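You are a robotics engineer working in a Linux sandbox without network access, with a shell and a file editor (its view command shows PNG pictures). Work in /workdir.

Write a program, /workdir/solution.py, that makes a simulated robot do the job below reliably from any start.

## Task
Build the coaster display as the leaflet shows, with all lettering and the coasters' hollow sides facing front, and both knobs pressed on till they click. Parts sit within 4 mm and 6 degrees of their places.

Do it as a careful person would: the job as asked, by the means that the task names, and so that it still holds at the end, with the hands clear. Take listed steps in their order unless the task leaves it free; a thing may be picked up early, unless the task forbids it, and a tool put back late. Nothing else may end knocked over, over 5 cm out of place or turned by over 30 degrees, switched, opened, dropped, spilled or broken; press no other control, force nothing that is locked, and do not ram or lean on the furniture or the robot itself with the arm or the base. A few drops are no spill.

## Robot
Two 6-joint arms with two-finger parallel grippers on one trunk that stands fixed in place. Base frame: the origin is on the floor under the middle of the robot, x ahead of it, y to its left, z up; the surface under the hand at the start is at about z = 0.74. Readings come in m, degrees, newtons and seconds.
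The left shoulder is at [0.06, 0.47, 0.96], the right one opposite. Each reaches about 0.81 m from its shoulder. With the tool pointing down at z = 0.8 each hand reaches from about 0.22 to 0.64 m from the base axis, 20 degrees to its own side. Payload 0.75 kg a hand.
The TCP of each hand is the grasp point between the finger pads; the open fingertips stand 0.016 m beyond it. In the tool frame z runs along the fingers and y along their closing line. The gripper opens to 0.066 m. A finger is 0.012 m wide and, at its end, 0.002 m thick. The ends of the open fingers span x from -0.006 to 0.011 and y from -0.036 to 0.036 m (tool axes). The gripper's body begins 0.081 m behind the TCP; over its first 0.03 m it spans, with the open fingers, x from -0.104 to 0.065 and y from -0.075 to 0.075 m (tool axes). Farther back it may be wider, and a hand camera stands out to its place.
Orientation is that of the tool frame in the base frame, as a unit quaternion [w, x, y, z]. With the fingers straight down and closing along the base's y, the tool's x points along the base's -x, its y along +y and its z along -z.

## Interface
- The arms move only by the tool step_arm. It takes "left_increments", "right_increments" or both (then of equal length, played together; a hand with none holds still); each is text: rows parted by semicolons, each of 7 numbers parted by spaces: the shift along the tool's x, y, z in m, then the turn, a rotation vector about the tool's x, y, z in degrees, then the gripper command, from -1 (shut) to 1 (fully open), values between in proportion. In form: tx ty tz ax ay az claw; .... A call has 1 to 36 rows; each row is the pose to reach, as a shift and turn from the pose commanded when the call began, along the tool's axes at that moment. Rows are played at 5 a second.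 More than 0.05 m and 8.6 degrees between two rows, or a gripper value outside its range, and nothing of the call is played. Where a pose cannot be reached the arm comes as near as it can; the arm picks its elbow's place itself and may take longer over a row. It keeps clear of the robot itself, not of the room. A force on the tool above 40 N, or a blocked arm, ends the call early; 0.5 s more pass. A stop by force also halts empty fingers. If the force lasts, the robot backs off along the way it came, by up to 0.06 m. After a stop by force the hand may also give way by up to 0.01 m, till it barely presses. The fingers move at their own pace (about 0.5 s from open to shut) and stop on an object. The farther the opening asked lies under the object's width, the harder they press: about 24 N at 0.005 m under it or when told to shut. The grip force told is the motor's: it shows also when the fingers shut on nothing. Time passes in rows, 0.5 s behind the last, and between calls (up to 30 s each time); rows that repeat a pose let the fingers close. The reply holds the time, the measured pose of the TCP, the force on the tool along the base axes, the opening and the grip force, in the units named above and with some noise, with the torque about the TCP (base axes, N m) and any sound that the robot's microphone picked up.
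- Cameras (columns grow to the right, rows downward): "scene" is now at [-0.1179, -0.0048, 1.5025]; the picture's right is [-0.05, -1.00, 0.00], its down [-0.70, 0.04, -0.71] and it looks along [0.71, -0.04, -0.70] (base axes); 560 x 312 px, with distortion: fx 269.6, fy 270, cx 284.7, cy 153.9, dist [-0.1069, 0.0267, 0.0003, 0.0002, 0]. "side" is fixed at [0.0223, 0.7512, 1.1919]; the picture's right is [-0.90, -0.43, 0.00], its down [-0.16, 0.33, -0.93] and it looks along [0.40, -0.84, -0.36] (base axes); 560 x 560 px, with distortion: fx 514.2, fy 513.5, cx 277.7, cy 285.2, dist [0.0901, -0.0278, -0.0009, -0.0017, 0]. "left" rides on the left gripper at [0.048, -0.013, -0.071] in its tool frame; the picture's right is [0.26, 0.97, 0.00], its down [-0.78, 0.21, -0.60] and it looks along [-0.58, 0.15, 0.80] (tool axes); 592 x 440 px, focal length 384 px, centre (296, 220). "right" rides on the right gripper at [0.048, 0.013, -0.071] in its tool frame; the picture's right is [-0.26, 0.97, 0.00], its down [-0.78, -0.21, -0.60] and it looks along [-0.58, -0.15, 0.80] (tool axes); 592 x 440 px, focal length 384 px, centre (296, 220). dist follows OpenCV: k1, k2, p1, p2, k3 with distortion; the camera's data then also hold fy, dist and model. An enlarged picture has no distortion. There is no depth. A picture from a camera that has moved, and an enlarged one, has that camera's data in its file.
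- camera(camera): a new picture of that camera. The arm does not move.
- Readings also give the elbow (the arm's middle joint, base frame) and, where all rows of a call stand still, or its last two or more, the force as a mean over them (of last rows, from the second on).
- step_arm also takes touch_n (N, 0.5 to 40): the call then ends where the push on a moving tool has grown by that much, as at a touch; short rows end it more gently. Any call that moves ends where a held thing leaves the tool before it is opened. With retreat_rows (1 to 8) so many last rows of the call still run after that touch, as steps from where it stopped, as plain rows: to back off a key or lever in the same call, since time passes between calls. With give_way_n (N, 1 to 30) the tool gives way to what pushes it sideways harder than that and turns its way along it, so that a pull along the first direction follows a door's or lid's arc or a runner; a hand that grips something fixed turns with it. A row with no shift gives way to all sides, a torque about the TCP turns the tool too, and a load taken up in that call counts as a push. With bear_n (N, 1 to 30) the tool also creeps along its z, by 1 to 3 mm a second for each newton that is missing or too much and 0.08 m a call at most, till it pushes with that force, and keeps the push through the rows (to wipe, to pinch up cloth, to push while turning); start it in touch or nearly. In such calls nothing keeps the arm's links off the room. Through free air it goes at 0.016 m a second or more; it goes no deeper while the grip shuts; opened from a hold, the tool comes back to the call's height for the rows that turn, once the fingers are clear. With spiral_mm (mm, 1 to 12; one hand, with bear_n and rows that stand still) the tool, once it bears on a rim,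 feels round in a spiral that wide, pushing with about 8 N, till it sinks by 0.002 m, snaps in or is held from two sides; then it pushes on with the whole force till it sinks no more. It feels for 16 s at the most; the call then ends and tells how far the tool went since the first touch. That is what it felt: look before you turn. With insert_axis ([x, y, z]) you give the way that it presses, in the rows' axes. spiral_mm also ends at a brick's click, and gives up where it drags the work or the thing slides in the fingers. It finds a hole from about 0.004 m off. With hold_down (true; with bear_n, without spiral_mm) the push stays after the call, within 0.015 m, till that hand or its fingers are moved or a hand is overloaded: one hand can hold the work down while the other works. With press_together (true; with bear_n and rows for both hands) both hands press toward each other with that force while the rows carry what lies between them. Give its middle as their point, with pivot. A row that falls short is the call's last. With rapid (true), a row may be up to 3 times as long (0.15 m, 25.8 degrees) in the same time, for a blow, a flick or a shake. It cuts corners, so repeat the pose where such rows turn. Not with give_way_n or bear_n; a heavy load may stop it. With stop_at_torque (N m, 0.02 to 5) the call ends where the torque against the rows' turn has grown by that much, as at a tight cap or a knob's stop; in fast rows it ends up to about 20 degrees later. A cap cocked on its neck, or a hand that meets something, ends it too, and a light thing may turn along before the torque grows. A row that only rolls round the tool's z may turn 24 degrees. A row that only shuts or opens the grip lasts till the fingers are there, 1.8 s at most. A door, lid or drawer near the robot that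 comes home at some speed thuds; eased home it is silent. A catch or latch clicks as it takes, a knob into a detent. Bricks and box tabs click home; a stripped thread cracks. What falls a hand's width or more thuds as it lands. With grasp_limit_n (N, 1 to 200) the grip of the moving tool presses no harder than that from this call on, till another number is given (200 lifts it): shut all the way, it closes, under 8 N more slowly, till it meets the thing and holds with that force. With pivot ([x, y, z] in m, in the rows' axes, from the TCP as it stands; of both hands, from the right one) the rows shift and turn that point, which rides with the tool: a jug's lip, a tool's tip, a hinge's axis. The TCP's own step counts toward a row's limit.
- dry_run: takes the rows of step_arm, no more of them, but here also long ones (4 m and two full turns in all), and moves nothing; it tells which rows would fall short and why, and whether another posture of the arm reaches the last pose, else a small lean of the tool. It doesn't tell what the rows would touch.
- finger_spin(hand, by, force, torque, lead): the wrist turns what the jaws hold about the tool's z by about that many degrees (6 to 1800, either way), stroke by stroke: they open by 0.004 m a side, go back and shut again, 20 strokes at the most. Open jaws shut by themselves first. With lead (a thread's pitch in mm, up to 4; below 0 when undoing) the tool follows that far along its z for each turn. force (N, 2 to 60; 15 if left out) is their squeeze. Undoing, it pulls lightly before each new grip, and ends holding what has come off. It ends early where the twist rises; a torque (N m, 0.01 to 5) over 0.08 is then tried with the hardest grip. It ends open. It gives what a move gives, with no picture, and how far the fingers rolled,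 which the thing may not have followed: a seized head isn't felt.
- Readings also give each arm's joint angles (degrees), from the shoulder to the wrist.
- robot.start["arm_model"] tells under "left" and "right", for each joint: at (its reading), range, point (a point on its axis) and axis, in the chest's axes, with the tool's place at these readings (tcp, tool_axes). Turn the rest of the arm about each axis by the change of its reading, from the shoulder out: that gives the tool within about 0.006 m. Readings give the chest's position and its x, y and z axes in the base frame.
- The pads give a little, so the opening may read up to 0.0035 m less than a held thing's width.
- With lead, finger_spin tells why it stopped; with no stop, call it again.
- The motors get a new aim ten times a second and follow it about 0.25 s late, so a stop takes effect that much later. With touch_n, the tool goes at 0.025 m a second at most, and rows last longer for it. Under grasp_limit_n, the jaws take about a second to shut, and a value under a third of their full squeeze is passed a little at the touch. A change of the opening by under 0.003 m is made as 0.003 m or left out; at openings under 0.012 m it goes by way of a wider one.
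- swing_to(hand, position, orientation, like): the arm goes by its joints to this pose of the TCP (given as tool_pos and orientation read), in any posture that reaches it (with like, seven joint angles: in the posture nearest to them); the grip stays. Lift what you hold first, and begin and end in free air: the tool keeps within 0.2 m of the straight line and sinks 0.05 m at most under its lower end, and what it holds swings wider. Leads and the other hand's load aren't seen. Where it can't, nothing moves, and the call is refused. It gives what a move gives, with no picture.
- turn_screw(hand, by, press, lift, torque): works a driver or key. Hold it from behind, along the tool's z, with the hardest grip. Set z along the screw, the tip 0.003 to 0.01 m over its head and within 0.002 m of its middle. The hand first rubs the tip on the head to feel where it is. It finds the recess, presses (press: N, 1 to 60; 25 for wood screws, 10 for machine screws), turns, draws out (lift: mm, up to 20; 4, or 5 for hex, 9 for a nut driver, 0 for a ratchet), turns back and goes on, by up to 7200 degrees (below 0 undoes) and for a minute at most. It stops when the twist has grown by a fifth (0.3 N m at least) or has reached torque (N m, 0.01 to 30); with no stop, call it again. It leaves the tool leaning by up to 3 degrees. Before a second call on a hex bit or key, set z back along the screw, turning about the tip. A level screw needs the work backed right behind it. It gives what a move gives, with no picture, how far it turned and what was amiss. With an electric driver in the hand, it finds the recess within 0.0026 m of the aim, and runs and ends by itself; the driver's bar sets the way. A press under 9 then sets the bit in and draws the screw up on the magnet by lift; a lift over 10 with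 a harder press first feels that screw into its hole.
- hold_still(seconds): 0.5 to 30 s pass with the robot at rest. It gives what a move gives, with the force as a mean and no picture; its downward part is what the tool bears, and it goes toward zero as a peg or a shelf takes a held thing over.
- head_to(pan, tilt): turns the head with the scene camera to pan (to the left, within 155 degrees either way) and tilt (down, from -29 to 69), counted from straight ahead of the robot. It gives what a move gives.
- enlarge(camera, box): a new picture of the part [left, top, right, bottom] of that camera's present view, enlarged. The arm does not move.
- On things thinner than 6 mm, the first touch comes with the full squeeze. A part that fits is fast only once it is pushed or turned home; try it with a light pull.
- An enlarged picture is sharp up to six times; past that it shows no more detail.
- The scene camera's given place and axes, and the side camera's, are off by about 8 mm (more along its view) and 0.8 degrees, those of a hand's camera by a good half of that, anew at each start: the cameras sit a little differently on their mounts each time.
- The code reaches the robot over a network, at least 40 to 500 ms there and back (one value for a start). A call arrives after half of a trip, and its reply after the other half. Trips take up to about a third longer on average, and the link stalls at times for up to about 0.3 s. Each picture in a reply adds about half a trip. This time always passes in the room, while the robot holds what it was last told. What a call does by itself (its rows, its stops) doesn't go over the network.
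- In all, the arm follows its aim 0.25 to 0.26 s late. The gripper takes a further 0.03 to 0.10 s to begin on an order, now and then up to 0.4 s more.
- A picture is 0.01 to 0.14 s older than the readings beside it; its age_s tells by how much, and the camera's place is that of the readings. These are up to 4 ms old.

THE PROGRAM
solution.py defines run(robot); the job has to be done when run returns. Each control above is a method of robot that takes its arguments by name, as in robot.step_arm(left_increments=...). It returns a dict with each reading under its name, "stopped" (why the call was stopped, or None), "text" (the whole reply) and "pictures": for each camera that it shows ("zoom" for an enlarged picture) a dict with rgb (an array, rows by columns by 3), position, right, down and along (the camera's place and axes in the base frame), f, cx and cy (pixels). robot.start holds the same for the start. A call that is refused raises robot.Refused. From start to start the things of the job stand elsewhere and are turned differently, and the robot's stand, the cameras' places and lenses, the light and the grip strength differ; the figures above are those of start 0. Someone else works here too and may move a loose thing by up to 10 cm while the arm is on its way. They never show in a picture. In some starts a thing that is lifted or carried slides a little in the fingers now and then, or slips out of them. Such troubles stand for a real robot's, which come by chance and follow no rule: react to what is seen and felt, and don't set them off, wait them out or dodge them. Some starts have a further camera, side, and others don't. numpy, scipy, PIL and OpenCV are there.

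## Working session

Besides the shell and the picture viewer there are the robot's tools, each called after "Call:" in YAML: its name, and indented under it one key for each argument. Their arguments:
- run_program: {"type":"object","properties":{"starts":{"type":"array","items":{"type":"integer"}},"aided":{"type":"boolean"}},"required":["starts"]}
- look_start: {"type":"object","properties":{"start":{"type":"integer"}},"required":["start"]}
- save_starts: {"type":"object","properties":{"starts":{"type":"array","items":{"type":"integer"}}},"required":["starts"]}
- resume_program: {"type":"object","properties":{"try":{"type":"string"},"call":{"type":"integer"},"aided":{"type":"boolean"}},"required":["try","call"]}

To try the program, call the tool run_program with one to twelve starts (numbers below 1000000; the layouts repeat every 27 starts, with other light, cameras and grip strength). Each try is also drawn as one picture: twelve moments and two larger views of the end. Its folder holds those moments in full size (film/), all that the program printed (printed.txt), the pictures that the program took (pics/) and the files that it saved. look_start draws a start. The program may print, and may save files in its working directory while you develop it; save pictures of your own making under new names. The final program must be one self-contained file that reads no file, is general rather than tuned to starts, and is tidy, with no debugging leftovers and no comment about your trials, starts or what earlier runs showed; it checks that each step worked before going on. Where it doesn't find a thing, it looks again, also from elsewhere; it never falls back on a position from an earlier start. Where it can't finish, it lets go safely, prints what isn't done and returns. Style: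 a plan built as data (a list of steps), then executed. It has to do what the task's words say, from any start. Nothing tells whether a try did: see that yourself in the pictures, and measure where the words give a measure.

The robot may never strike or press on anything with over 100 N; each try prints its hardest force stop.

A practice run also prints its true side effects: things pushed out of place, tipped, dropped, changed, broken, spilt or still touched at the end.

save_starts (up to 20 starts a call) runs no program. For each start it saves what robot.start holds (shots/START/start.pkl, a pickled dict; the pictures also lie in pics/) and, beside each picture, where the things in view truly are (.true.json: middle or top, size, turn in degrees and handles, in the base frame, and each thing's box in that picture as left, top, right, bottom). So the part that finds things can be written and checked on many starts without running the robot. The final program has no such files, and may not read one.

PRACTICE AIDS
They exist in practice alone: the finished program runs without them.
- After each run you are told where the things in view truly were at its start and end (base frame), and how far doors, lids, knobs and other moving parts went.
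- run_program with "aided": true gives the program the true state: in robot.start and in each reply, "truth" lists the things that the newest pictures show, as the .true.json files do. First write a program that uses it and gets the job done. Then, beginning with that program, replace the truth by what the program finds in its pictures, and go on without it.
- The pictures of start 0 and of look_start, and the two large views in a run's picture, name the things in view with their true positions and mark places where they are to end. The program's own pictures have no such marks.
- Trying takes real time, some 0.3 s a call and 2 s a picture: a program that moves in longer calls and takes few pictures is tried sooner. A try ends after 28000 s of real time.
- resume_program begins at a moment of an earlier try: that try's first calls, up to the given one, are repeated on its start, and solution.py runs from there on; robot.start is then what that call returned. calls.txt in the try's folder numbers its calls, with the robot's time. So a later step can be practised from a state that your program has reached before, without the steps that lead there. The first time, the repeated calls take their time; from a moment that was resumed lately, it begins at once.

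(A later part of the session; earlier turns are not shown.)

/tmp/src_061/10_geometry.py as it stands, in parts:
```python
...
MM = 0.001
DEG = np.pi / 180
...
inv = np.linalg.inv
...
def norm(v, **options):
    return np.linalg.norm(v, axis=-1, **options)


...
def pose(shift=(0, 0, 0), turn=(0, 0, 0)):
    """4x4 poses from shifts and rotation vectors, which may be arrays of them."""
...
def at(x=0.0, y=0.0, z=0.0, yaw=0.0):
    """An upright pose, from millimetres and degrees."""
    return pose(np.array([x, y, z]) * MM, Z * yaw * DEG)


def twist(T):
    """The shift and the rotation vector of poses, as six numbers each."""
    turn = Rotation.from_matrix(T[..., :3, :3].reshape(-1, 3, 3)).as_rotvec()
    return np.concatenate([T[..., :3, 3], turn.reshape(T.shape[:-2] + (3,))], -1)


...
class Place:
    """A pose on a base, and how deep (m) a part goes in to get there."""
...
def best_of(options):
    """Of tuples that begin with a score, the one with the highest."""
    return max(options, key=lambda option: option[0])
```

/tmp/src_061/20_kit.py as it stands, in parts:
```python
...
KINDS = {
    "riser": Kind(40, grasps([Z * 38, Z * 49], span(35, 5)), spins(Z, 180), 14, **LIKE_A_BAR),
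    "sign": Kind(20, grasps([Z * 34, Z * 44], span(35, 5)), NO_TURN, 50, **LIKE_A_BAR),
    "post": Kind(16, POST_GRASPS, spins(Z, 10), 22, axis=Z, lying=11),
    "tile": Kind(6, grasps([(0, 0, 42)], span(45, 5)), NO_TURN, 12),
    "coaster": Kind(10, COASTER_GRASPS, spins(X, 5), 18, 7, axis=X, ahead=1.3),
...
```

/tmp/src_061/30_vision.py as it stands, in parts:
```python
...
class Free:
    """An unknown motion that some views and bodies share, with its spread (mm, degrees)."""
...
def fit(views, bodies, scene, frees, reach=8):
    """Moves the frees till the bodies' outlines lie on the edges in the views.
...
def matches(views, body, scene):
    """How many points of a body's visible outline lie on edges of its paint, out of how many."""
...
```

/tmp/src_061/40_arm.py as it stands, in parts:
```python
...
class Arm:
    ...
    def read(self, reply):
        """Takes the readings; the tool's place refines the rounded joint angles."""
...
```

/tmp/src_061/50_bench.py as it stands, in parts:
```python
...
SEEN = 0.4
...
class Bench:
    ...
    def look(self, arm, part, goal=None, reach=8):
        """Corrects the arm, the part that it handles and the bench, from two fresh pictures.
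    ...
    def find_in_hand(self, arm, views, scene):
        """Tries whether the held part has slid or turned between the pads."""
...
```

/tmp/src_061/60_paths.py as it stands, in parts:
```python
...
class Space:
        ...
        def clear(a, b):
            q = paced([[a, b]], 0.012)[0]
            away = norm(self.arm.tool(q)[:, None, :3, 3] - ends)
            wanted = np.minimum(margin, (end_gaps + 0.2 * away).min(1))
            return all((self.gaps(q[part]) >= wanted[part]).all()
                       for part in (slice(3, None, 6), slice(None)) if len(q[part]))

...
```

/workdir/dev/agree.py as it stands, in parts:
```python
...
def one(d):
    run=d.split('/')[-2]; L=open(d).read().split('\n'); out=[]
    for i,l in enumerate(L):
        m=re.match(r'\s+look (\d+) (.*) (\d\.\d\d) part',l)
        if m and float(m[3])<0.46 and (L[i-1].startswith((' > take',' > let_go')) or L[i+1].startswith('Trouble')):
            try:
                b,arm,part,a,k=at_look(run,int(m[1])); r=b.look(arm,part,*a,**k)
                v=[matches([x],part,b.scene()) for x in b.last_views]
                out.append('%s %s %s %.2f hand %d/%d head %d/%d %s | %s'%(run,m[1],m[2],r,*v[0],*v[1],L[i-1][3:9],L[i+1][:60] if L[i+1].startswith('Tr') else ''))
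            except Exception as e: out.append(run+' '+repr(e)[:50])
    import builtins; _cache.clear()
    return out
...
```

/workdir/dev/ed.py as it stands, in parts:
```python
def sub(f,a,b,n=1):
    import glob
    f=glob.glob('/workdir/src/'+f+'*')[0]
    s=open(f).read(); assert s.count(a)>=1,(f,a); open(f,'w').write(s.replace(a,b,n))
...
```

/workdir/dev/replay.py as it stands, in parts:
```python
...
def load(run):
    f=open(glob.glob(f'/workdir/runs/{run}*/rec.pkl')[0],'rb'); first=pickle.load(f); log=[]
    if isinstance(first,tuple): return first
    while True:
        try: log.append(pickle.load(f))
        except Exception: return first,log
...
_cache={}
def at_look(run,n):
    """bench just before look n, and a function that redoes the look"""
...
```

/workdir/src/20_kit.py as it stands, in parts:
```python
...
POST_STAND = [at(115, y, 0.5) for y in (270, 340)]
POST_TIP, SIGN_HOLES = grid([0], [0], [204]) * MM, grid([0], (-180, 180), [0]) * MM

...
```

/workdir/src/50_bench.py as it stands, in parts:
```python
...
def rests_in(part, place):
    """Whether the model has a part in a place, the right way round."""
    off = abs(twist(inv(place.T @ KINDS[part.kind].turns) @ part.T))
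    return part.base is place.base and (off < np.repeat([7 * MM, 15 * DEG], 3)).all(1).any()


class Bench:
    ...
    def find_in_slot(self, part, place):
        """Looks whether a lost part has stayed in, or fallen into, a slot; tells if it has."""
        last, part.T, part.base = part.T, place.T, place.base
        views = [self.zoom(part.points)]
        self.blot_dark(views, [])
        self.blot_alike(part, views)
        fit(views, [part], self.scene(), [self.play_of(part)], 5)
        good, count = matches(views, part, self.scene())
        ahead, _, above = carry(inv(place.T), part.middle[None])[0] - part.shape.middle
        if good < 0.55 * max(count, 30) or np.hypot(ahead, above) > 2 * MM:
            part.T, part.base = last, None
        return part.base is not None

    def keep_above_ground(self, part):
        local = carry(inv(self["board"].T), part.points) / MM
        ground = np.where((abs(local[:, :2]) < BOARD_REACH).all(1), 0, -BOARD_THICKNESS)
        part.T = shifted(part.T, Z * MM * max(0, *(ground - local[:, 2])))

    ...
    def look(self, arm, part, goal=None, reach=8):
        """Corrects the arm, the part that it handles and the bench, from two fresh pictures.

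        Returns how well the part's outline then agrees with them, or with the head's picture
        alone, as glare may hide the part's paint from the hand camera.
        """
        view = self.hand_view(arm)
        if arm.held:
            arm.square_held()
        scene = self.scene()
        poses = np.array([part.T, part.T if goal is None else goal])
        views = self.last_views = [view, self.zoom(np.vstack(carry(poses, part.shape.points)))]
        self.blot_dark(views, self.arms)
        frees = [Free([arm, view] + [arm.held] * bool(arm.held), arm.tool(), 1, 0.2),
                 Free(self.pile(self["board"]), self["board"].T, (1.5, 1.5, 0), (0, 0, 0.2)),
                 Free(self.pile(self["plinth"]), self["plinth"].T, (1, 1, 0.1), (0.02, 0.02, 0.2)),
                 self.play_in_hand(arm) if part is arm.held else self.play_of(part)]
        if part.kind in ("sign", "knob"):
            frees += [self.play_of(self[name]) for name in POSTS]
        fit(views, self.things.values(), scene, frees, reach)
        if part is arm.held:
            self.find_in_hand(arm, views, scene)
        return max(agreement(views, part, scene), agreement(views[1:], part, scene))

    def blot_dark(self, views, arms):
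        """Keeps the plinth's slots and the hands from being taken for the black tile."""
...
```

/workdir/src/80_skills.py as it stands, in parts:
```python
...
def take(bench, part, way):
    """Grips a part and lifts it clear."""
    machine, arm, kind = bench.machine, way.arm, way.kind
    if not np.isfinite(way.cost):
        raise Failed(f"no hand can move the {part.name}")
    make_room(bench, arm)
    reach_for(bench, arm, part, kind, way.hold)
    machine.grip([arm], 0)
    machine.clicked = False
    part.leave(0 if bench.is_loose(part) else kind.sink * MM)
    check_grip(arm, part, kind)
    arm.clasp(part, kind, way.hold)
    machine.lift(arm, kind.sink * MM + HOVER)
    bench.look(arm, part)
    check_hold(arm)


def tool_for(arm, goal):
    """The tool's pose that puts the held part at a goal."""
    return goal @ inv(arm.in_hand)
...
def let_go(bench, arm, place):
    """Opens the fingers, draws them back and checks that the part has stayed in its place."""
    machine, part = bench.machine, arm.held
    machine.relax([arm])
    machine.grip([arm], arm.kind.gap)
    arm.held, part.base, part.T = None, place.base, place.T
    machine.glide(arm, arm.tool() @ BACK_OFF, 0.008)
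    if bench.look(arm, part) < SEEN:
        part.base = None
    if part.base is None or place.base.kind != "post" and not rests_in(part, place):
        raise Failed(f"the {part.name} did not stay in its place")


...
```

```bash
cd /workdir; cat dev/debug.py dev/build.sh dev/t3.py dev/t9.py dev/ed.py; cat dev/replay.py | head -70; ls runs | tail -30 | tr '\n' ' '
```

```text
# ======================= development hooks =======================
import pickle, time, os
np.set_printoptions(precision=2, suppress=True, linewidth=170)
def overlay(view, bodies, scene, sc=2):
    im = (np.clip((view.rgb / view.white)[..., ::-1], 0, 1.25) * 204).astype('u1')
    im = cv2.resize(im, None, fx=sc, fy=sc, interpolation=cv2.INTER_CUBIC)
    for line in outlines([view], bodies, scene, 4):
        off, w = line.edges(3)
        for u, o, k in zip(line.pixels(line.body.T), off, w):
            col = (255, 255, 0) if k > .2 and abs(o) < 1.3 else (255, 0, 255)
            cv2.circle(im, tuple(np.round(((u + .5) * sc - .5) * 8).astype(int)), 6, col, -1, cv2.LINE_AA, 3)
    return im
def sheet(name, ims, cols=3):
    H = max(i.shape[0] for i in ims); W = max(i.shape[1] for i in ims)
    ims = [cv2.copyMakeBorder(i, 0, H - i.shape[0], 0, W - i.shape[1], 0) for i in ims]
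    ims += [ims[0] * 0] * (-len(ims) % cols)
    cv2.imwrite(name, np.vstack([np.hstack(ims[i:i + cols]) for i in range(0, len(ims), cols)]), [cv2.IMWRITE_JPEG_QUALITY, 88] if name.endswith('jpg') else [])
def mmdeg(T): return twist(T) / np.repeat([MM, DEG], 3)
KEYS = {'tile': 'price tile', 'coaster': 'display coaster', 'plinth': 'plinth', 'riser': 'riser', 'sign': 'header', 'board': 'board', 'post': 'sign post', 'knob': 'knob'}
def truth_error(bench, truth, names=None):
    tb = [t for t in truth if 'board' in t['name']]
    if not tb: return 'no board'
    tb = tb[0]; B = pose([*tb['centre'][:2], .749], Z * np.radians(tb['yaw'] + 90)); out = []
    for n, b in bench.things.items():
        if names and n not in names: continue
        key = key_of(b)
        mine = carry(inv(bench['board'].T), b.middle[None])[0]
        c = [carry(inv(B), np.array([t['centre']]))[0] for t in truth if key in t['name']]
        if c and n != 'board':
            e = min((mine - x for x in c), key=norm) / MM
            out.append('%s(%.0f %.0f %.0f)' % (n.replace(' ', '')[:6], *e))
    return ' '.join(out)
class Recorder:
    def __init__(s, robot): s.r = robot; s.start = robot.start; s.Refused = robot.Refused; s.log = []; s.truth = robot.start.get('truth'); s.t = 0; s.file = open('rec.pkl', 'wb'); pickle.dump(robot.start, s.file)
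    def __getattr__(s, name):
        def f(**k):
            r = getattr(s.r, name)(**k); s.log.append(name); pickle.dump((name, k, r), s.file)
            s.t = r.get('t', s.t)
            if r.get('truth'): s.truth = r['truth']
            return r
        return f
    def save(s): s.file.close()
LOOKS = []; STATES = []
def trace():
    old_fit, old_look = fit, Bench.look
    last = {}
    def f(views, *a, **k):
        last['v'] = views; return old_fit(views, *a, **k)
    globals()['fit'] = f
    def look(self, arm, part, *a, **k):
        self.scene(); before = part.T.copy(); A = arm.T.copy(); tool = arm.tool()
        R = self.machine.robot
        STATES.append((pickle.dumps(state_of(self)), R.i if hasattr(type(R), 'is_replay') else len(R.log), arm.side, part.name, a, k))
        r = old_look(self, arm, part, *a, **k)
        n = len(LOOKS)
        print('   look', n, part.name, '%.2f' % r, 'part', mmdeg(inv(before) @ part.T), 'arm', (arm.tool() - tool)[:3, 3] / MM)
        ims = [overlay(v, self.things.values(), self.scene(), 1) for v in last['v']]
        ims = [cv2.resize(i, None, fx=330 / i.shape[0], fy=330 / i.shape[0], interpolation=cv2.INTER_AREA) for i in ims]
        im = np.hstack(ims); cv2.putText(im, '%d %s %.2f' % (n, part.name, r), (4, 16), 0, .55, (0, 255, 0), 2)
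        LOOKS.append(cv2.imencode('.jpg', im, [cv2.IMWRITE_JPEG_QUALITY, 92])[1])
        return r
    Bench.look = look
def dump(b):
    pickle.dump(LOOKS, open('looks.pkl', 'wb')); pickle.dump(STATES, open('states.pkl', 'wb'))
    pickle.dump(state_of(b), open('state.pkl', 'wb'))
def state_of(b):
    return dict(table=b.table.T if b.table else np.eye(4), head=b.head, white=b.white, things=[(x.name, x.kind, x.T, x.base and x.base.name) for x in b.things.values()],
                arms=[{**{k: v for k, v in vars(a).items() if k != 'kind'}, 'held': a.held and a.held.name} for a in b.arms])
def restore(b, st):
    b.head, b.white, b.table = st['head'], st['white'], Body(SURROUNDINGS, st['table'])
    for n, k, T, base in st['things']:
        b.add(n, k, coaster_shape(n.split()[0]) if k == 'coaster' else tile_shape(n.split()[0]) if k == 'tile' else globals()[k.upper()], T)
    for n, k, T, base in st['things']: b[n].base = b.things.get(base)
    for a, d in zip(b.arms, st['arms']): vars(a).update(d); a.held = a.held and b[a.held]; a.kind = a.held and KINDS[a.held.kind]
def key_of(b): return (b.name.split()[0] + ' ' if b.kind in ('tile', 'coaster') else '') + KEYS[b.kind]
def hooks(R):
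    G = globals()
    def wrap(name, text):
        old = G[name]
        def f(*a, **k):
            print(' >', name, text(*a, **k), 't=%.0f' % R.t, 'call', len(R.log)); return old(*a, **k)
        G[name] = f
    wrap('take', lambda b, p, w: '%s %s %.1f' % (p.name, w.arm and w.arm.side, w.cost))
    wrap('put', lambda b, a, p: '%s on %s' % (a.held.name, p.base.name))
    wrap('let_go', lambda b, a, p: '%s off %s' % (a.held.name, (a.tool() @ a.in_hand - p.T)[:3, 3] / MM))
    wrap('slide_plinth', lambda b, g, lifted=False: '%s %s' % ((g - b['plinth'].T)[:3, 3] / MM, lifted))
    wrap('drag', lambda b, p, w: '%s %s %.1f %s' % (p.name, w.arm.side, w.cost, w.hold[:3, 3] / MM))
    wrap('hunt', lambda b, p: p.name)
    wrap('calibrate', lambda b: '')
    old_send = Machine.send
    def send(self, rows):
        try: old_send(self, rows)
        finally:
            behind = max(abs(a.aim - a.q).max() for a in rows) / DEG
            if behind > 8: print('   behind %.1f' % behind)
    Machine.send = send
    old_follow = Bench.follow
    def follow(self, body, views=None):
        T = body.T; r = old_follow(self, body, views)
        if r: print('   follow', body.name, mmdeg(inv(T) @ body.T))
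        return r
    Bench.follow = follow
_hooks = hooks
def hooks(R):
    _hooks(R)
    old_creep, old_push = Machine.creep, Machine.push
    def tell(tag, arm, T):
        if arm.held and arm.held.name == 'sign':
            e = twist(arm.tool() @ arm.in_hand @ inv(T @ arm.in_hand)); off = (arm.tool() @ arm.in_hand - T @ arm.in_hand)[:3, 3]
            print('     ', tag, len(R.log), 'z %.1f' % ((arm.tool() @ arm.in_hand)[2, 3] / MM), 'off', off / MM, 'rot', e[3:] / DEG, 'F', arm.force)
    def creep(self, arm, T, *a): old_creep(self, arm, T, *a); tell('creep', arm, T)
    def push(self, arm, T, *a): old_push(self, arm, T, *a); tell('push', arm, T)
    Machine.creep, Machine.push = creep, push
#!/bin/bash
cd /workdir
cat src/*.py > solution.py
for f in "$@"; do cat dev/$f.py >> solution.py; done
python -m py_compile solution.py && wc -l solution.py; rm -rf __pycache__
def run(robot):
    import traceback
    R = Recorder(robot); trace(); hooks(R); b = Bench(Machine(R))
    out = open('log.txt', 'w'); real = print
    def log(*a):
        if str(a[0]).startswith('Trouble'): a = (*a, len(R.log))
        real(*a, file=out); out.flush()
        if not str(a[0]).startswith(' '): LINES.append(' '.join(map(str, a)))
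    globals()['print'] = log; LINES = []; t0 = time.process_time()
    try: u = execute(b); print('UNDONE %s %s' % (u[0][0].__name__, u[0][1:]) if u else 'BUILT')
    except Exception as e: print(' ', traceback.format_exc()); print('CRASH', repr(e))
    print(' cpu', time.process_time() - t0)
    R.save(); real(*[l[:90] for l in LINES[:-1][:400] if l.startswith(('Trouble', 'back'))], LINES[-1], sep=' | '); dump(b)


# bar drops only, short plan
def inject9(robot):
    rng = np.random.default_rng(int(abs(robot.start['left_tool_pos'][1]) * 1e4 + robot.start['pictures']['scene']['f'] * 100)); old_put = put
    todo = {('riser', False), ('sign', False), ('riser', True)}
    def my_put(bench, arm, place):
        part = arm.held; key = part.name, place.sink > 0
        if key not in todo or arm.kind is not KINDS[part.kind]: return old_put(bench, arm, place)
        todo.remove(key)
        goal = arm.solve(Lowering(bench, arm, place, 0 * X).above(place.sink + HOVER + 12 * MM))
        way = paced([[arm.q, *Space(bench, arm).route(goal)]], 0.024)[0]
        k = int(min(len(way) - 4, rng.integers(1, 15))); rows = way[:k + 3] - sag(way[:k + 3])
        rows = np.vstack([np.linspace(arm.aim, rows[0], 3)[1:], rows, rows[-1]])
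        text = arm.rows(rows).split('; ')
        text = [t if i < k + 2 else t.rsplit(' ', 1)[0] + ' %.3f' % (2 * (arm.kind.width + 12) / 66 - 1) for i, t in enumerate(text)]
        bench.machine.call('step_arm', **{arm.side + '_increments': '; '.join(text)})
        bench.machine.grip([arm], 0)
        raise Failed('TEST %s %d' % (part.name, k))
    globals()['put'] = my_put
del PLAN[6:]
_run = run
def run(robot):
    inject9(robot); _run(robot)
def sub(f,a,b,n=1):
    import glob
    f=glob.glob('/workdir/src/'+f+'*')[0]
    s=open(f).read(); assert s.count(a)>=1,(f,a); open(f,'w').write(s.replace(a,b,n))
def cut(f,a,b,new=''):
    import glob
    f=glob.glob('/workdir/src/'+f+'*')[0]
    s=open(f).read(); i=s.index(a); j=s.index(b,i) if b else len(s); open(f,'w').write(s[:i]+new+s[j:])
import pickle,sys,glob
exec(''.join(open(f).read() for f in sorted(glob.glob('/workdir/src/*.py')))+open('/workdir/dev/debug.py').read())
def load(run):
    f=open(glob.glob(f'/workdir/runs/{run}*/rec.pkl')[0],'rb'); first=pickle.load(f); log=[]
    if isinstance(first,tuple): return first
    while True:
        try: log.append(pickle.load(f))
        except Exception: return first,log
class Replay:
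    class Refused(Exception): pass
    is_replay=True
    def __init__(s,run): s.start,s.log=load(run); s.i=0
    def __getattr__(s,name):
        def f(**k):
            n,kk,r=s.log[s.i]; s.i+=1
            assert n==name,(n,name,s.i)
            return r
        return f
def joint_history(run):
    """yields (side, aims of the call, q read after)"""
    start,log=load(run); arms={s:Arm(s,start) for s in SIDES}
    for n,k,r in log:
        if 'left_tool_pos' in r:
            for a in arms.values(): a.read(r)
        if n=='swing_to':
            a=arms[k['hand']]; a.aim=np.delete(k['like'],2)*DEG*a.signs
        if n=='step_arm':
            for s,a in arms.items():
                if s+'_increments' in k:
                    rows=np.array([[float(v) for v in x.split()] for x in k[s+'_increments'].split(';')])
                    aims=inverse(forward(a.aim)@untwist(rows[:,:6]*np.repeat([1,DEG],3))); old=a.aim; a.aim=aims[-1]
                    yield s,old,aims,a.q.copy(),r
def bench_of(run):
    R=Replay(run);b=Bench(Machine(R));restore(b,pickle.load(open(glob.glob(f'/workdir/runs/{run}*/state.pkl')[0],'rb')));return b

_cache={}
def at_look(run,n):
    """bench just before look n, and a function that redoes the look"""
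    if run not in _cache: _cache[run]=(Replay(run),pickle.load(open(glob.glob(f'/workdir/runs/{run}*/states.pkl')[0],'rb')))
    R,S=_cache[run]; st,i,side,name,a,k=S[n]
    R.i=i; b=Bench(Machine(R)); restore(b,pickle.loads(st))
    b.lens=[r for nm,kk,r in R.log[:i] if nm=='camera' and kk['camera']=='scene'][-1]['pictures']['scene']
    arm=[x for x in b.arms if x.side==side][0]
    return b,arm,b[name],a,k
054_start407 054_start408 055_start400 055_start403 055_start407 055_start410 055_start411 055_start412 056_start407 056_start410 056_start411 056_start413 056_start414 056_start415 057_start410 058_start91 059_start403 060_start407 061_start3024 061_start3025 061_start3026 061_start3027 061_start3028 061_start3029 061_start3030 061_start3031 061_start3032 061_start3033 061_start3034 061_start3035 
```

```bash
cd /workdir; sed -n 95,243p src/10_geometry.py; sed -n 60,322p src/40_arm.py
```

```text
def random_turns(count):
    return Rotation.from_quat(RANDOM.normal(size=(count, 4))).as_rotvec()


def span(limit, step):
    """Values from -limit to limit, zero among them."""
    count = int(limit / step + 1e-6)
    return np.arange(-count, count + 1) * step


def block(xs, ys, zs, bevel=0.0):
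    """Corners of a box with bevelled edges; all solids are given in millimetres."""
    corners = grid(xs, ys, zs)
    inward = np.sign(corners.mean(0) - corners) * bevel
    return np.unique(np.vstack([corners + inward * (1 - axis) for axis in (X, Y, Z)]), axis=0)


def ring(radius, z, x=0.0, y=0.0, sides=20):
    angle = np.arange(sides) * 2 * np.pi / sides
    radius = radius * 3 / (2 + np.cos(np.pi / sides))
    return np.column_stack([x + radius * np.cos(angle), y + radius * np.sin(angle), 0 * angle + z])


def lathe(profile, **options):
    return np.vstack([ring(radius, z, **options) for radius, z in profile])


def patch(x, y, depth, width, z):
    corners = np.array([[-1, -1, 0], [1, -1, 0], [1, 1, 0], [-1, 1, 0]])
    return corners * [depth / 2, width / 2, 0] + [x, y, z]


class Shape:
    """Convex solids and flat marks on them, each with the name of its paint."""

    def __init__(self, solids, marks=()):
        self.solids, self.marks = ([points * MM for _, points in some] for some in (solids, marks))
        self.paints = [paint for paint, _ in solids]
        self.points, self.hulls, edges = np.vstack(self.solids), [], []
        for paint, points in solids:
            points = points * MM
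            hull = ConvexHull(points)
            middle = (points.min(0) + points.max(0)) / 2
            planes = np.unique(hull.equations.round(6), axis=0)
            self.hulls.append((planes, middle, norm(points - middle).max()))
            normals = hull.equations[:, :3]
            for face, corners in enumerate(hull.simplices):
                for corner, other in enumerate(hull.neighbors[face]):
                    if paint and other > face and normals[face] @ normals[other] < 0.99999:
                        a, b = points[np.delete(corners, corner)]
                        edges.append((a, b, normals[face], normals[other],
                                      unit(normals[face] + normals[other]), paint, False))
        for paint, points in marks:
            normal = unit(np.cross(points[1] - points[0], points[2] - points[1]))
            for a, b in zip(points * MM, np.roll(points, -1, 0) * MM):
                edges.append((a, b, normal, normal, unit(np.cross(b - a, normal)), paint, True))
        if edges:
            self.a, self.b, self.face, self.other, self.out, self.paint, self.mark = map(
                np.array, zip(*edges))
        self.middle = (self.points.min(0) + self.points.max(0)) / 2
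        self.radius = norm(self.points - self.middle).max()


@dataclass(eq=False)
class Body:
    """A thing in the model."""
    shape: Shape
    T: np.ndarray
    name: str = ""
    kind: str = ""
    base: object = None         # the body that it rests on; none while it is held or lost
    origin: object = None       # the place that it was last taken from
    target: object = None       # the place that it was last brought to

    @property
    def upright(self):
        return self.T[2, 2] > 0.9

    @property
    def propped(self):
        """Whether it is a bar with one end higher than the other."""
        return self.kind in BARS and abs(self.T[2, 1]) > 1.5 * DEG

    @property
    def middle(self):
        return carry(self.T, self.shape.middle[None])[0]

    @property
    def points(self):
        return carry(self.T, self.shape.points)

    def leave(self, sink=0.0):
        """Notes that the body no longer rests on its base, and where it did."""
        self.origin, self.base = Place(self.base, inv(self.base.T) @ self.T, sink), None


@dataclass
class Place:
    """A pose on a base, and how deep (m) a part goes in to get there."""
    base: Body
    seat: np.ndarray
    sink: float = 0.0

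    @property
    def T(self):
        return self.base.T @ self.seat


def hidden(eye, points, bodies):
    """Which of the points the bodies hide from the eye."""
    covered = np.zeros(len(points), bool)
    for body in bodies:
        back = inv(body.T)
        origin = carry(back, eye[None])[0]
        rays = carry(back, points) - origin
        lengths = (rays * rays).sum(1)
        for planes, middle, radius in body.shape.hulls:
            nearest = origin + np.clip(rays @ (middle - origin) / lengths, 0, 1)[:, None] * rays
            near = np.flatnonzero((norm(nearest - middle) < radius) & ~covered)
            if len(near):
                slope = rays[near] @ planes[:, :3].T + 1e-15
                cut = -(planes[:, :3] @ origin + planes[:, 3] + 0.4 * MM) / slope
                enter = np.where(slope < 0, cut, 0).max(1, initial=0)
                covered[near] = enter < np.where(slope > 0, cut, 1).min(1, initial=1)
    return covered


def clearance(points, radii, bodies, enough=0.04):
    """Least gap between the bodies and each row of balls (points: rows x balls x 3)."""
    gap = np.full(points.shape[:2], enough)
    for body in bodies:
        rows, balls = np.nonzero(norm(points - body.middle) < body.shape.radius + radii + enough)
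        if len(rows):
            local = carry(inv(body.T), points[rows, balls])
            for planes, _, _ in body.shape.hulls:
                distance = (local @ planes[:, :3].T + planes[:, 3]).max(1) - radii[balls]
                gap[rows, balls] = np.minimum(gap[rows, balls], distance)
    return gap.min(1)


def gap_between(points, bodies):
    return clearance(points[None], np.zeros(len(points)), bodies)[0]


def best_of(options):
    """Of tuples that begin with a score, the one with the highest."""
    return max(options, key=lambda option: option[0])
            - np.arctan2(LINK * np.sin(bend), upper + LINK * np.cos(bend)))
    forearm = pose(turn=yaw[..., None] * Z) @ pose(turn=(lift + bend + crook)[..., None] * Y)
    W = inv(forearm) @ T
    return np.stack([yaw, lift, np.where(cosine > 1, 0, bend + crook),
                     np.arctan2(W[..., 1, 2], W[..., 0, 2]),
                     np.arccos(np.clip(W[..., 2, 2], -1, 1)),
                     np.arctan2(W[..., 2, 1], -W[..., 2, 0])], -1)


def jacobian(q):
    frames = joint_frames(q)
    axes = np.einsum("jab,jb->ja", frames[:, :3, :3], JOINT_AXES)
    return np.hstack([np.cross(axes, frames[5, :3, 3] - frames[:, :3, 3]), axes]).T


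def joint_room(q):
    """The angle by which the nearest joint is short of the end of its useful range."""
    return np.minimum(q - JOINT_LOW, JOINT_HIGH - q).min(-1)


def shoulder_load(q):
    """The arm's weight on the shoulder's lifting joint: about 1 when it is stretched out."""
    outward = joint_frames(q * [0, 1, 1, 1, 1, 1])[..., 0, 3]
    return (outward @ [0, 0, 1, 0, 1, 0.4])[..., None]


def sag(q):
    """By how much the joints hang behind their aims, friction apart."""
    return ([0, 0, 0.55, 0, 0, 0] + shoulder_load(q) * [0, 1.27, 0, 0, 0, 0]) * DEG


def sticking(q):
    """By how much more an aim must lead before its joint moves."""
    return ([0.3, 0.27, 0.25, 0.13, 0.2, 0.3] + shoulder_load(q) * [0, 0.47, 0, 0, 0, 0]) * DEG


class Arm:
    """One arm: its readings, its calibration and what it holds."""

    def __init__(self, side, start):
        sign = SIDES[side]
        self.side = side
        self.signs = np.array([-sign, 1, 1, -sign, 1, -sign])
        self.shoulder = pose([0.06, 0.47 * sign, 0.96])
        self.held = self.kind = self.hold = self.in_hand = self.white = None
        self.read(start)
        self.stated_mount = (at(yaw=-14.87 * sign) @ pose([0.0497, 0, -0.071], -36.66 * DEG * Y)
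                             @ at(yaw=90))
        self.set_errors(np.zeros(18))
        self.aim = self.q.copy()
        self.stuck, self.lead = np.zeros(6), -sag(self.q)
        self.gap = FULL_OPENING

    def read(self, reply):
        """Takes the readings; the tool's place refines the rounded joint angles."""
        q = np.delete(reply[self.side + "_joint angles"], 2) * DEG * self.signs
        miss = reply[self.side + "_tool_pos"] - (self.shoulder @ forward(q))[:3, 3]
        J = jacobian(q)[:3]
        self.q = q + J.T @ np.linalg.solve(J @ J.T + 0.01 * np.eye(3), miss)
        self.opening = reply[self.side + "_opening"]
        self.force = np.array(reply[self.side + "_wrist_force"])

    def read_picture(self, picture):
        """Takes the joint angles from the stated place of the hand camera, which is fresher."""
        q = inverse(inv(self.shoulder) @ stated_pose(picture) @ inv(self.stated_mount))
        if abs(q - self.q).max() < 3 * DEG:
            self.q = q

    def set_errors(self, errors):
        """The joints' zero errors, then the shoulder's and the camera's misplacements."""
        self.errors, self.zero = errors, errors[:6]
        self.T = self.shoulder @ untwist(errors[6:12])
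        self.mount = self.stated_mount @ untwist(errors[12:])

    @property
    def at_home(self):
        return abs(self.q - HOME).max() < 5 * DEG

    def tool(self, q=None):
        return self.T @ forward((self.q if q is None else q) + self.zero)

    def solve(self, T):
        return inverse(inv(self.T) @ T) - self.zero

    def clasp(self, part, kind, hold):
        """Notes that the fingers have closed on a part."""
        self.held, self.kind, self.hold, self.in_hand = part, kind, hold, inv(self.tool()) @ part.T

    def square_held(self):
        """The pads centre and square a held part, so it can be off its hold only along them."""
        along_pads = twist(self.in_hand @ self.hold) * [1, 0, 1, 0, 1, 0]
        self.in_hand = untwist(along_pads) @ inv(self.hold)

    def calibrate(self, views):
        """Fits the arm's errors to views of its camera, whose poses have been measured."""
        floor = np.diag(np.repeat([0.3 * MM, 0.06 * DEG], 3) ** 2)
        angles, cameras = np.array([view.q for view in views]), np.array([view.T for view in views])
        scales = inv(np.linalg.cholesky([view.covariance + floor for view in views]))
        spread = np.r_[np.full(6, 2 * DEG), np.repeat([12 * MM, DEG, 5 * MM, 0.5 * DEG], 3)]

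        def misses(errors):
            self.set_errors(errors * spread)
            off = twist(inv(cameras) @ self.tool(angles) @ self.mount)
            return np.r_[np.einsum("nab,nb->na", scales, off).ravel(), errors]

        best = least_squares(misses, self.errors / spread, loss="soft_l1", f_scale=2, ftol=1e-4)
        self.set_errors(best.x * spread)

    def bodies(self, q=None):
        """The hand and forearm as bodies that hide things and stand in the way."""
        frames = self.T @ joint_frames((self.q if q is None else q) + self.zero)
        fingers = [Body(shape, frames[5] @ pose(Y * side * self.opening / 2))
                   for shape, side in zip(FINGERS, (1, -1))]
        return fingers + [Body(PALM, frames[5]), Body(FOREARM, frames[3])]

    def balls(self, q, opening):
        """Centres and radii of balls that fill the hand, the forearm and the upper arm's crook."""
        frames = self.T @ joint_frames(q + self.zero)
        finger = FINGER_BALLS + [0, opening / 2, 0, 0]
        hand = np.vstack([finger, finger * [1, -1, 1, 1], PALM_BALLS])
        forearm = np.outer(np.linspace(-0.3, -0.04, 7), Z)
        centres = np.hstack([carry(frames[:, 5], hand[:, :3]), carry(frames[:, 3], forearm),
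                             carry(frames[:, 1], np.outer([LINK], Z))])
        return centres, np.r_[hand[:, 3], np.full(8, 38 * MM)]

    def yielding(self, force):
        """How far the aim must lead the joints for the tool to push with this force."""
        return jacobian(self.q)[:3].T @ (force @ self.T[:3, :3]) / JOINT_STIFFNESS

    def rows(self, aims):
        """The text of step_arm's rows for these joint aims, which become the last ones given."""
        steps = twist(inv(forward(self.aim)) @ forward(aims)) / np.repeat([1, DEG], 3)
        for aim, band in zip(aims, sticking(aims)):
            self.stuck = np.clip(self.stuck + (aim - self.aim) / band, -1, 1)
            self.aim = aim.copy()
        claw = np.clip(2 * self.gap / FULL_OPENING - 1, -1, 1)
        return "; ".join(" ".join(f"{value:.6f}" for value in (*step, claw)) for step in steps)


def paced(paths, pace):
    """Cuts paths of joint angles, played together, into rows no longer than pace."""
    corners = np.arange(len(paths[0]))
    fine = np.linspace(0, corners[-1], 24 * corners[-1] + 1)

    def along(path, places):
        return np.column_stack([np.interp(places, corners, joint) for joint in np.transpose(path)])

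    cost = 1e-9
    for path in paths:
        q = along(path, fine)
        steps = twist(inv(forward(q[:-1])) @ forward(q[1:]))
        turn = np.maximum(norm(steps[:, 3:]), abs(np.diff(q, axis=0)).max(1))
        rows = np.maximum(norm(steps[:, :3]) / pace, turn / min(7 * DEG, 4 * pace))
        cost = np.maximum(cost, rows)
    total = np.r_[0, np.cumsum(cost)]
    places = np.interp(np.linspace(0, total[-1], int(total[-1]) + 2)[1:], total, fine)
    return [along(path, places) for path in paths]


class Machine:
    """The link to the robot, and the arms' elementary moves."""

    def __init__(self, robot):
        self.robot = robot
        self.arms = [Arm(side, robot.start) for side in SIDES]
        self.clicked = False

    def call(self, control, **arguments):
        try:
            reply = getattr(self.robot, control)(**arguments)
        except self.robot.Refused as refusal:
            raise Failed(f"{control} was refused: {refusal}") from refusal
        if "left_tool_pos" in reply:
            for arm in self.arms:
                arm.read(reply)
        sounds = reply["text"].lower().partition("heard:")[2].split("\n")[0]
        self.clicked |= "snap" in sounds or "click" in sounds
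        return reply

    def swing(self, arm, q):
        """Goes to joint angles by swing_to, after which the arm's aim is known exactly."""
        T = arm.shoulder @ forward(q)
        quaternion = np.roll(Rotation.from_matrix(T[:3, :3]).as_quat(), 1)
        readings = np.insert(q * arm.signs / DEG, 2, 0)
        self.call("swing_to", hand=arm.side, position=T[:3, 3].tolist(),
                  orientation=quaternion.tolist(), like=readings.tolist())
        arm.aim = q.copy()

    def play(self, ways, pace=0.04, rest=1):
        """Leads each arm's aim through the joint angles given for it."""
        paths = paced([[arm.aim, *way] for arm, way in ways.items()], pace)
        paths = [np.vstack([path] + [path[-1]] * rest) for path in paths]
        for first in range(0, len(paths[0]), 36):
            self.send({arm: path[first:first + 36] for arm, path in zip(ways, paths)})

    def send(self, rows):
        texts = {arm.side + "_increments": arm.rows(aims) for arm, aims in rows.items()}
        reply = self.call("step_arm", **texts)
        behind = max(abs(arm.aim - arm.q).max() for arm in rows)
        if reply["stopped"] or "out of reach" in reply["text"] or behind > 12 * DEG:
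            for arm in rows:
                arm.aim = arm.q - sag(arm.q)
            raise Failed(f"a move ended early: {reply['stopped'] or 'the arm did not follow'}")

    def grip(self, arms, gap):
        """Opens or shuts the fingers to a gap; 0 grips."""
        for arm in arms:
            arm.gap = gap
        self.play({arm: [arm.aim] for arm in arms}, rest=3)

    def steer(self, arm, way, pace):
        """Moves the joints along a way, with the aim leading by what friction and sag take."""
        way = np.array(way)
        if joint_room(way).min() < -6 * DEG or abs(np.diff([arm.q, *way], axis=0)).max() > 1:
            raise Failed(f"the {arm.side} arm cannot reach that far")
        change = way[-1] - arm.q
        turning = (abs(change) > 0.08 * DEG) * (np.sign(change) - arm.stuck)
        self.play({arm: way + arm.aim - arm.q + turning * sticking(arm.q)}, pace)
        arm.lead = arm.aim - arm.q

    def glide(self, arm, T, pace=0.012):
        """Moves the tool straight to T."""
        count = 2 + int(norm((T - arm.tool())[:3, 3]) / 0.015)
        self.steer(arm, arm.solve(between(arm.tool(), T, np.arange(1, count + 1) / count)), pace)

    def lift(self, arm, height):
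        """Raises the tool straight up, and makes sure that it has got there."""
        goal = shifted(arm.tool(), Z * height)
        for _ in range(3):
            self.glide(arm, goal, 0.005)
            if (goal - arm.tool())[2, 3] < 7 * MM:
                return
        raise Failed(f"the {arm.side} hand does not rise")

    def touch_down(self, arm):
        """Lowers the tool till it, or what it holds, rests on something."""
        goal = arm.tool()
        while goal[2, 3] > TABLE_TOP and arm.force[2] < 8 and (arm.tool() - goal)[2, 3] < 15 * MM:
            goal = shifted(goal, -Z * 5 * MM)
            self.play({arm: [arm.solve(goal) - sag(arm.q)]}, 0.005)

    def creep(self, arm, T, learning=0.2):
        """Goes on a short way from a glide, precisely.

        The joints that bear weight keep their lead, which is learnt slowly, as they move in jerks.
        The others get a brief push and are then left at ease.
        """
        goal = arm.solve(T)
        end = goal + arm.lead * ~LEVEL_JOINTS
        wanted = abs(goal - arm.q) > 0.13 * sticking(goal) * [1, 1, 1, 1, 1, 4]
        pushed = end + 0.8 * sticking(goal) * np.sign(goal - arm.q) * wanted
        ramp = np.where(LEVEL_JOINTS, pushed, np.linspace(arm.aim, end, 4)[1:])
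        self.send({arm: np.vstack([ramp, end])})
        arm.lead = arm.lead + learning * (goal - arm.q)

    def push(self, arm, T, forces, pace=0.006):
        """Aims at T and adds these forces, one after the other."""
        self.play({arm: [arm.solve(T) + arm.lead * ~LEVEL_JOINTS + arm.yielding(force)
                         for force in forces]}, pace)

    def relax(self, arms):
        """Takes the lead out of the aims, so that the hands push on nothing."""
        self.play({arm: [arm.q - sag(arm.q)] for arm in arms}, 0.005, rest=2)
```

```bash
cd /workdir; grep -h "let_go.*tile" runs/0[3-6]*/log.txt | awk '{print $3, $6, $7, $8, $9}' | tr -d '[]' | awk '{print $1,$2,$3,$4}' | sort -k4 -n | awk '{printf "%s(%s %s %s) ", substr($1,1,1),$2,$3,$4} END {print NR}' | fold -w 200; echo; for k in riser post coaster sign knob; do echo -n "$k: "; grep -h "let_go.*$k" runs/0[3-6]*/log.txt | sed 's/.*off//' | tr -d '[]' | awk '{print $3}' | sort -n | awk '{a[NR]=$1} END {print a[1],a[int(NR*.1)],a[int(NR/2)],a[int(NR*.9)],a[NR-2],a[NR-1],a[NR],NR}'; done
```

```text
b(0.71 -0.52 -2.04) w(0.67 0.29 -2.03) w(0.75 0.05 -1.85) b(0.02 -0.32 -1.65) w(0.35 -0.1 -1.52) b(0.64 0.44 -1.32) w(0.89 0.03 -1.29) w(0.45 -1.19 -1.27) b(0.33 -0.35 -1.18) b(0.32 -0.98 -1.15) w(-0.
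1 -1.05 -1.06) w(0.42 -1.16 -1.02) w(0.27 -0.76 -0.94) b(0.57 -0.65 -0.93) w(0.41 -0.73 -0.92) b(0.35 -0.58 -0.91) w(0.44 -0.05 -0.91) b(-0.28 0.1 -0.85) b(0.14 -0.76 -0.82) b(0.69 0.83 -0.82) w(0.26 
-0.88 -0.81) b(0.95 -0.77 -0.78) b(0.4 -0.38 -0.68) w(-0.06 -0.65 -0.66) w(0.3 -1.22 -0.66) b(0. -0.82 -0.63) w(-0.07 -1.11 -0.59) w(0.51 -0.83 -0.54) b(0.33 -0.15 -0.53) w(-0.69 -0.57 -0.53) b(0.44 -
0.58 -0.46) b(-0.49 -0.48 -0.44) w(0.63 -0.74 -0.34) w(0.3 -0.8 -0.29) w(0.71 -0.55 -0.28) b(0.33 0.51 -0.27) b(-0.22 -0.17 -0.26) b(-0.41 -0.66 -0.26) w(-0.2 0.39 -0.26) w(0.13 -0.75 -0.22) w(0.07 -0
.6 -0.21) b(0.75 -0.48 -0.19) w(0.36 -1.41 -0.18) b(0.03 -0.39 -0.14) b(0.28 0.94 -0.13) b(0.05 -1.21 -0.09) w(1.08 -1.06 -0.07) b(0.08 -0.09 -0.06) b(0.55 0.07 -0.03) b(0.55 -0.92 -0.02) b(0.13 -0.65
 0.01) w(-0.22 -0.75 0.01) b(0.28 -0.61 0.03) b(0.05 -0.7 0.04) b(0.8 0.06 0.04) b(-0.39 0.37 0.07) b(0.41 0.17 0.12) w(-0.71 -1.05 0.12) b(0.92 0.39 0.15) w(-0.24 -0.79 0.18) w(-0.56 -0.91 0.19) w(0.
53 -2.71 0.21) w(-0.47 -0.48 0.23) b(0.14 -0.62 0.25) b(-0.16 -0.79 0.3) b(-0.32 -0.37 0.3) b(1.26 0.12 0.32) w(-0.38 -0.56 0.35) w(-0.21 -0.84 0.39) w(-0.24 -0.57 0.39) w(-0.24 -0.67 0.41) b(-0.41 -1
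.05 0.42) b(0.18 -1.06 0.43) w(-0.26 -0.52 0.45) b(0.06 -1.04 0.49) w(0.82 -0.78 0.49) w(-0.34 -0.64 0.52) w(-0.22 -0.92 0.54) b(-0.43 -0.04 0.55) b(-0.49 -0.23 0.58) b(-0.35 -0.02 0.67) b(-0.04 -0.73
 0.72) w(-0.36 -0.89 0.73) b(-0.19 -0.79 0.8) b(-0.71 -1.05 0.8) b(-0.42 0.46 0.88) w(-0.47 -0.45 0.91) b(-0.3 -0.58 1.15) b(-0.42 -1.8 1.67) w(-0.02 -1.36 2.01) w(0.37 -0.73 3.46) w(0.28 -1.04 4.46) 
w(0.1 -0.92 4.49) w(0.25 -0.97 4.54) w(-0.48 -0.6 5.55) 95

riser: -0.95 -0.6 -0.2 0.17 1.25 1.77 1.9 145
post: -0.98 -0.5 0.5 1.19 1.65 1.66 5.49 107
coaster: -2.54 -1.09 -0.24 0.52 1.57 1.69 6.38 286
sign: -2.56 -1.28 -0.27 0.68 1.1 1.15 2.12 118
knob: -1.64 -0.67 0. 0.88 2.23 2.26 2.53 137
```

```bash
cd /workdir; grep "let_go.*\(tile\|post\|coaster\)" runs/0[3-6]*/log.txt | tr -d '[]' | awk '{ if ($(NF-3)>1.9) print }' | cut -c1-140; ls runs/061_start3026; tail -5 runs/061_start3026/printed.txt | cut -c1-600
```

```text
runs/033_start163/log.txt: > let_go white tile off -0.02 -1.36  2.01 t=711 call 399
runs/038_start188/log.txt: > let_go blue coaster off  1.73 -2.84  6.38 t=857 call 575
runs/039_start1002/log.txt: > let_go white tile off -0.48 -0.6   5.55 t=609 call 403
runs/048_start37/log.txt: > let_go white tile off  0.28 -1.04  4.46 t=888 call 451
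runs/048_start53/log.txt: > let_go post 1 off  0.83 -0.58  5.49 t=707 call 410
runs/049_start37/log.txt: > let_go white tile off  0.25 -0.97  4.54 t=866 call 453
runs/049_start58/log.txt: > let_go white tile off  0.37 -0.73  3.46 t=700 call 431
runs/050_start37/log.txt: > let_go white tile off  0.1  -0.92  4.49 t=796 call 437
calls.txt
film
film.png
pics
printed.txt
solution.py
The display is built.
```

```bash
cd /workdir; cat > dev/x.py <<'E'
exec(open('/workdir/dev/replay.py').read())
for run in ('039_start1002','048_start37','049_start37','049_start58','050_start37','048_start53','038_start188'):
    start,log=load(run)
    tr=[r['truth'] for n,k,r in log if r.get('truth')]
    if not tr: print(run,'unaided'); continue
    last={}
    for t in tr:
        for x in t: last[x['name']]=x
    print(run,[(n[:12],np.round(x['centre'],3).tolist()) for n,x in last.items() if 'tile' in n])
E
python dev/x.py; grep -n -A3 -B6 "let_go white" runs/050_start37/log.txt | cut -c1-150
```

```text
039_start1002 [('black price ', [0.337, 0.047, 0.8]), ('white price ', [0.332, -0.059, 0.8])]
048_start37 [('black price ', [0.35, 0.048, 0.8]), ('white price ', [0.353, -0.058, 0.8])]
049_start37 [('black price ', [0.35, 0.047, 0.8]), ('white price ', [0.353, -0.059, 0.8])]
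049_start58 [('black price ', [0.36, 0.055, 0.8]), ('white price ', [0.362, -0.051, 0.8])]
050_start37 [('black price ', [0.35, 0.049, 0.8]), ('white price ', [0.352, -0.057, 0.8])]
048_start53 [('black price ', [0.463, -0.075, 0.8]), ('white price ', [0.458, 0.029, 0.8])]
038_start188 [('black price ', [0.463, -0.078, 0.8]), ('white price ', [0.461, 0.028, 0.8])]
61-   look 32 white tile 1.00 part [-0.03  0.25 -0.04  0.   -0.18 -0.37] arm [ 0.04 -0.2  -0.22]
62-   look 33 white tile 0.99 part [ 1.22 -0.28 -1.08  0.05 -0.21  0.45] arm [ 0.97 -0.22 -0.82]
63- > put white tile on plinth t=749 call 414
64-   look 34 white tile 0.92 part [ 0.26 -0.66 -1.04 -0.1   0.01 -0.11] arm [ 0.37 -0.63 -0.49]
65-   look 35 white tile 1.00 part [-0.05 -0.13  0.37 -0.06  0.62  0.02] arm [ 0.07 -0.23  0.89]
66-   look 36 white tile 0.99 part [ 0.8  -0.31  4.72  0.18 -0.11  0.86] arm [ 0.46 -0.42  0.32]
67: > let_go white tile off [ 0.1  -0.92  4.49] t=796 call 437
68-   look 37 white tile 0.88 part [-0.07 -0.5   0.2   0.02 -0.32 -0.2 ] arm [ 0.57 -0.58  0.62]
69- probe white tile      empty 0.20 0.06 full 0.98 0.79 off 0.78 0.78 0.38
70- > take black tile left 0.0 t=818 call 453
```

```bash
cd /workdir; cat > dev/x.py <<'E'
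exec(open('/workdir/dev/ed.py').read())
sub('20','''POST_TIP, SIGN_HOLES =''','''CAUGHT_TILE = [at(y=5 * side, z=6) @ pose(turn=X * side * 14.5 * DEG) for side in (1, -1)]
POST_TIP, SIGN_HOLES =''')
sub('50','''    off = abs(twist(inv(place.T @ KINDS[part.kind].turns) @ part.T))
    return part.base is place.base and (off < np.repeat([7 * MM, 15 * DEG], 3)).all(1).any()
''','''    off = abs(twist(inv(place.T @ KINDS[part.kind].turns) @ part.T)) / np.repeat([MM, DEG], 3)
    return part.base is place.base and (off < [7, 7, 7, 8, 15, 15]).all(1).any()
''')
sub('50','''    def keep_above_ground(self, part):''','''    def find_caught(self, tile, place, views):
        """Tries whether a tile has caught on either end of its slot and stands on one corner."""
        scene = self.scene()
        options = [(1.1 * matches(views, tile, scene)[0], tile.T)]
        for tile.T in place.T @ CAUGHT_TILE:
            fit(views, [tile], scene, [Free([tile], tile.T, (1, 2, 0.7), (1.5, 2, 1))], 8)
            options.append((matches(views, tile, scene)[0], tile.T))
        tile.T = best_of(options)[1]

    def keep_above_ground(self, part):''')
sub('80','''    if bench.look(arm, part) < SEEN:
        part.base = None
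    if part.base is None''','''    bench.look(arm, part)
    if part.kind == "tile" and place.sink:
        bench.find_caught(part, place, bench.last_views)
    if bench.look(arm, part) < SEEN:
        part.base = None
    if part.base is None''')
E
echo; sed -n 1,60p src/10_geometry.py | grep -n "def \|^[A-Z]"; sed -n 1,58p src/40_arm.py | grep -n "^[A-Z]"
```

```text
3:The program keeps a model of the bench: each thing is a few convex solids with a
19:MM = 0.001
20:DEG = np.pi / 180
21:X, Y, Z = np.eye(3)
23:RANDOM = np.random.default_rng(1)       # one stream, so that a second try differs from the first
34:def norm(v, **options):
38:def unit(v):
42:def pose(shift=(0, 0, 0), turn=(0, 0, 0)):
53:def at(x=0.0, y=0.0, z=0.0, yaw=0.0):
58:def twist(T):
7:ELBOW_OFFSET, LINK, HAND_LENGTH = 0.0595, 0.3, 0.2
8:JOINT_STEPS = np.array([[0, 0, 0], [0, 0, 0], [ELBOW_OFFSET, 0, LINK],
10:JOINT_AXES = np.array([Z, Y, Y, Z, Y, Z])
11:JOINT_LOW = np.array([-100, -80, 24, -165, 12, -168]) * DEG
12:JOINT_HIGH = np.array([120, 66, 160, 165, 120, 168]) * DEG
13:JOINT_STIFFNESS = np.array([67, 250, 230, 63, 160, 31])     # N m per radian
14:MOST_LEAD = 6.8 * DEG                                       # an arm that trails by more is blocked
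15:FULL_OPENING = 0.066
16:LEVEL_JOINTS = np.array([1, 0, 0, 0, 0, 1], bool)
17:HOME = np.array([0, -31, 112, 0, 99, 0]) * DEG
19:FINGER = np.vstack([block((-4.5, 9.5), (-1, 3), (17, 17.5)), block((-22, 23), (3, 25), (-36, -35)),
21:FINGERS = [Shape([(None, FINGER * [1, side, 1])]) for side in (1, -1)]
22:PALM = Shape([(None, block((-22, 32), (-78, 78), (-101, -76))),
26:FOREARM = Shape([(None, block((-36, 36), (-36, 36), (-330, 0)))])
28:FINGER_BALLS = np.array([
34:PALM_BALLS = np.array(
```

```bash
cd /workdir; cat > dev/x.py <<'E'
exec(open('/workdir/dev/ed.py').read())
sub('50','''    off = abs(twist(inv(place.T @ KINDS[part.kind].turns) @ part.T))
    return part.base is place.base and (off < np.repeat([7 * MM, 15 * DEG], 3)).all(1).any()
''','''    off = abs(twist(inv(place.T @ KINDS[part.kind].turns) @ part.T)) / np.repeat([MM, DEG], 3)
    return part.base is place.base and (off < [7, 7, 7, 8, 15, 15]).all(1).any()
''')
sub('50','''    def keep_above_ground(self, part):''','''    def find_stance(self, tile, views):
        """Sees whether a tile that was put in a slot sits level, or has caught on an end of it."""
        slot, scene, options = tile.target, self.scene(), []
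        if not (slot and slot.sink and tile.base is slot.base):
            return
        if norm((tile.T - slot.T)[:3, 3]) < 15 * MM:
            for end in (0, 1, -1):
                tile.T = slot.T @ pose(np.array([0, 5 * end, 6 * abs(end)]) * MM, X * end * 0.25)
                fit(views, [tile], scene, [Free([tile], tile.T, (1, 2, 0.5), (1, 2, 1))])
                options.append((matches(views, tile, scene)[0] / (1 + 0.1 * abs(end)), tile.T))
            tile.T = best_of(options)[1]

    def keep_above_ground(self, part):''')
sub('50','''            self.find_in_hand(arm, views, scene)
        return''','''            self.find_in_hand(arm, views, scene)
        elif part.kind == "tile":
            self.find_stance(part, views)
        return''')
sub('50','''            part.T, part.base = last, None
        return part.base is not None''','''            part.T, part.base = last, None
        elif part.kind == "tile":
            self.find_stance(part, views)
        return part.base is not None''')
E
python dev/x.py
cat > dev/stance.py <<'E'
# scores of the three stances at each look at a tile that has been let go
exec(open('/workdir/dev/replay.py').read())
import os,re
from multiprocessing import Pool
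def one(run):
    out=[]
    try: S=pickle.load(open(f'/workdir/runs/{run}/states.pkl','rb'))
    except Exception: return out
    L=open(f'/workdir/runs/{run}/log.txt').read().split('\n')
    for i,l in enumerate(L):
        if 'let_go' in l and 'tile' in l:
            m=[re.match(r'\s+look (\d+)',x) for x in L[i+1:i+3]]; m=[x for x in m if x]
            if not m: continue
            n=int(m[0].group(1))
            try:
                b,arm,part,a,k=at_look(run,n)
                part.target=Place(part.base,inv(part.base.T)@part.T,.012)
                got=[]
                old=best_of
                def spy(o):
                    o=list(o); got.append([x[0] for x in o]); return old(o)
                globals()['best_of']=spy
                r=b.look(arm,part,*a,**k)
                globals()['best_of']=old
                s=got[-1]; out.append((max(s[1:])/max(s[0],1),run,n,part.name[:1],np.round(s).astype(int).tolist(),round(r,2)))
            except Exception as e: out.append((9,run,n,repr(e)[:60]))
    _cache.clear()
    return out
runs=sorted(os.path.basename(os.path.dirname(f)) for p in sys.argv[1:] for f in glob.glob(f'/workdir/runs/{p}*/states.pkl'))
with Pool(4) as P: res=sorted(sum(P.map(one,runs,1),[]),reverse=True)
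print(len(res)); 
for r in res[:14]: print('%.2f'%r[0],*r[1:])
print('median',np.median([r[0] for r in res]))
E
nproc; time OMP_NUM_THREADS=1 python dev/stance.py 03 04 05
```

```text
2
95
9.00 033_start188 49 IndexError('list index out of range')
9.00 033_start188 43 IndexError('list index out of range')
9.00 033_start188 37 IndexError('list index out of range')
9.00 033_start185 43 IndexError('list index out of range')
9.00 033_start185 37 IndexError('list index out of range')
9.00 033_start181 43 IndexError('list index out of range')
9.00 033_start181 37 IndexError('list index out of range')
9.00 033_start176 43 IndexError('list index out of range')
9.00 033_start176 37 IndexError('list index out of range')
9.00 033_start174 43 IndexError('list index out of range')
9.00 033_start174 37 IndexError('list index out of range')
9.00 033_start171 52 IndexError('list index out of range')
9.00 033_start171 46 IndexError('list index out of range')
9.00 033_start168 43 IndexError('list index out of range')
median 0.7148616909980774
real	0m19.491s
user	0m24.575s
sys	0m3.252s
```

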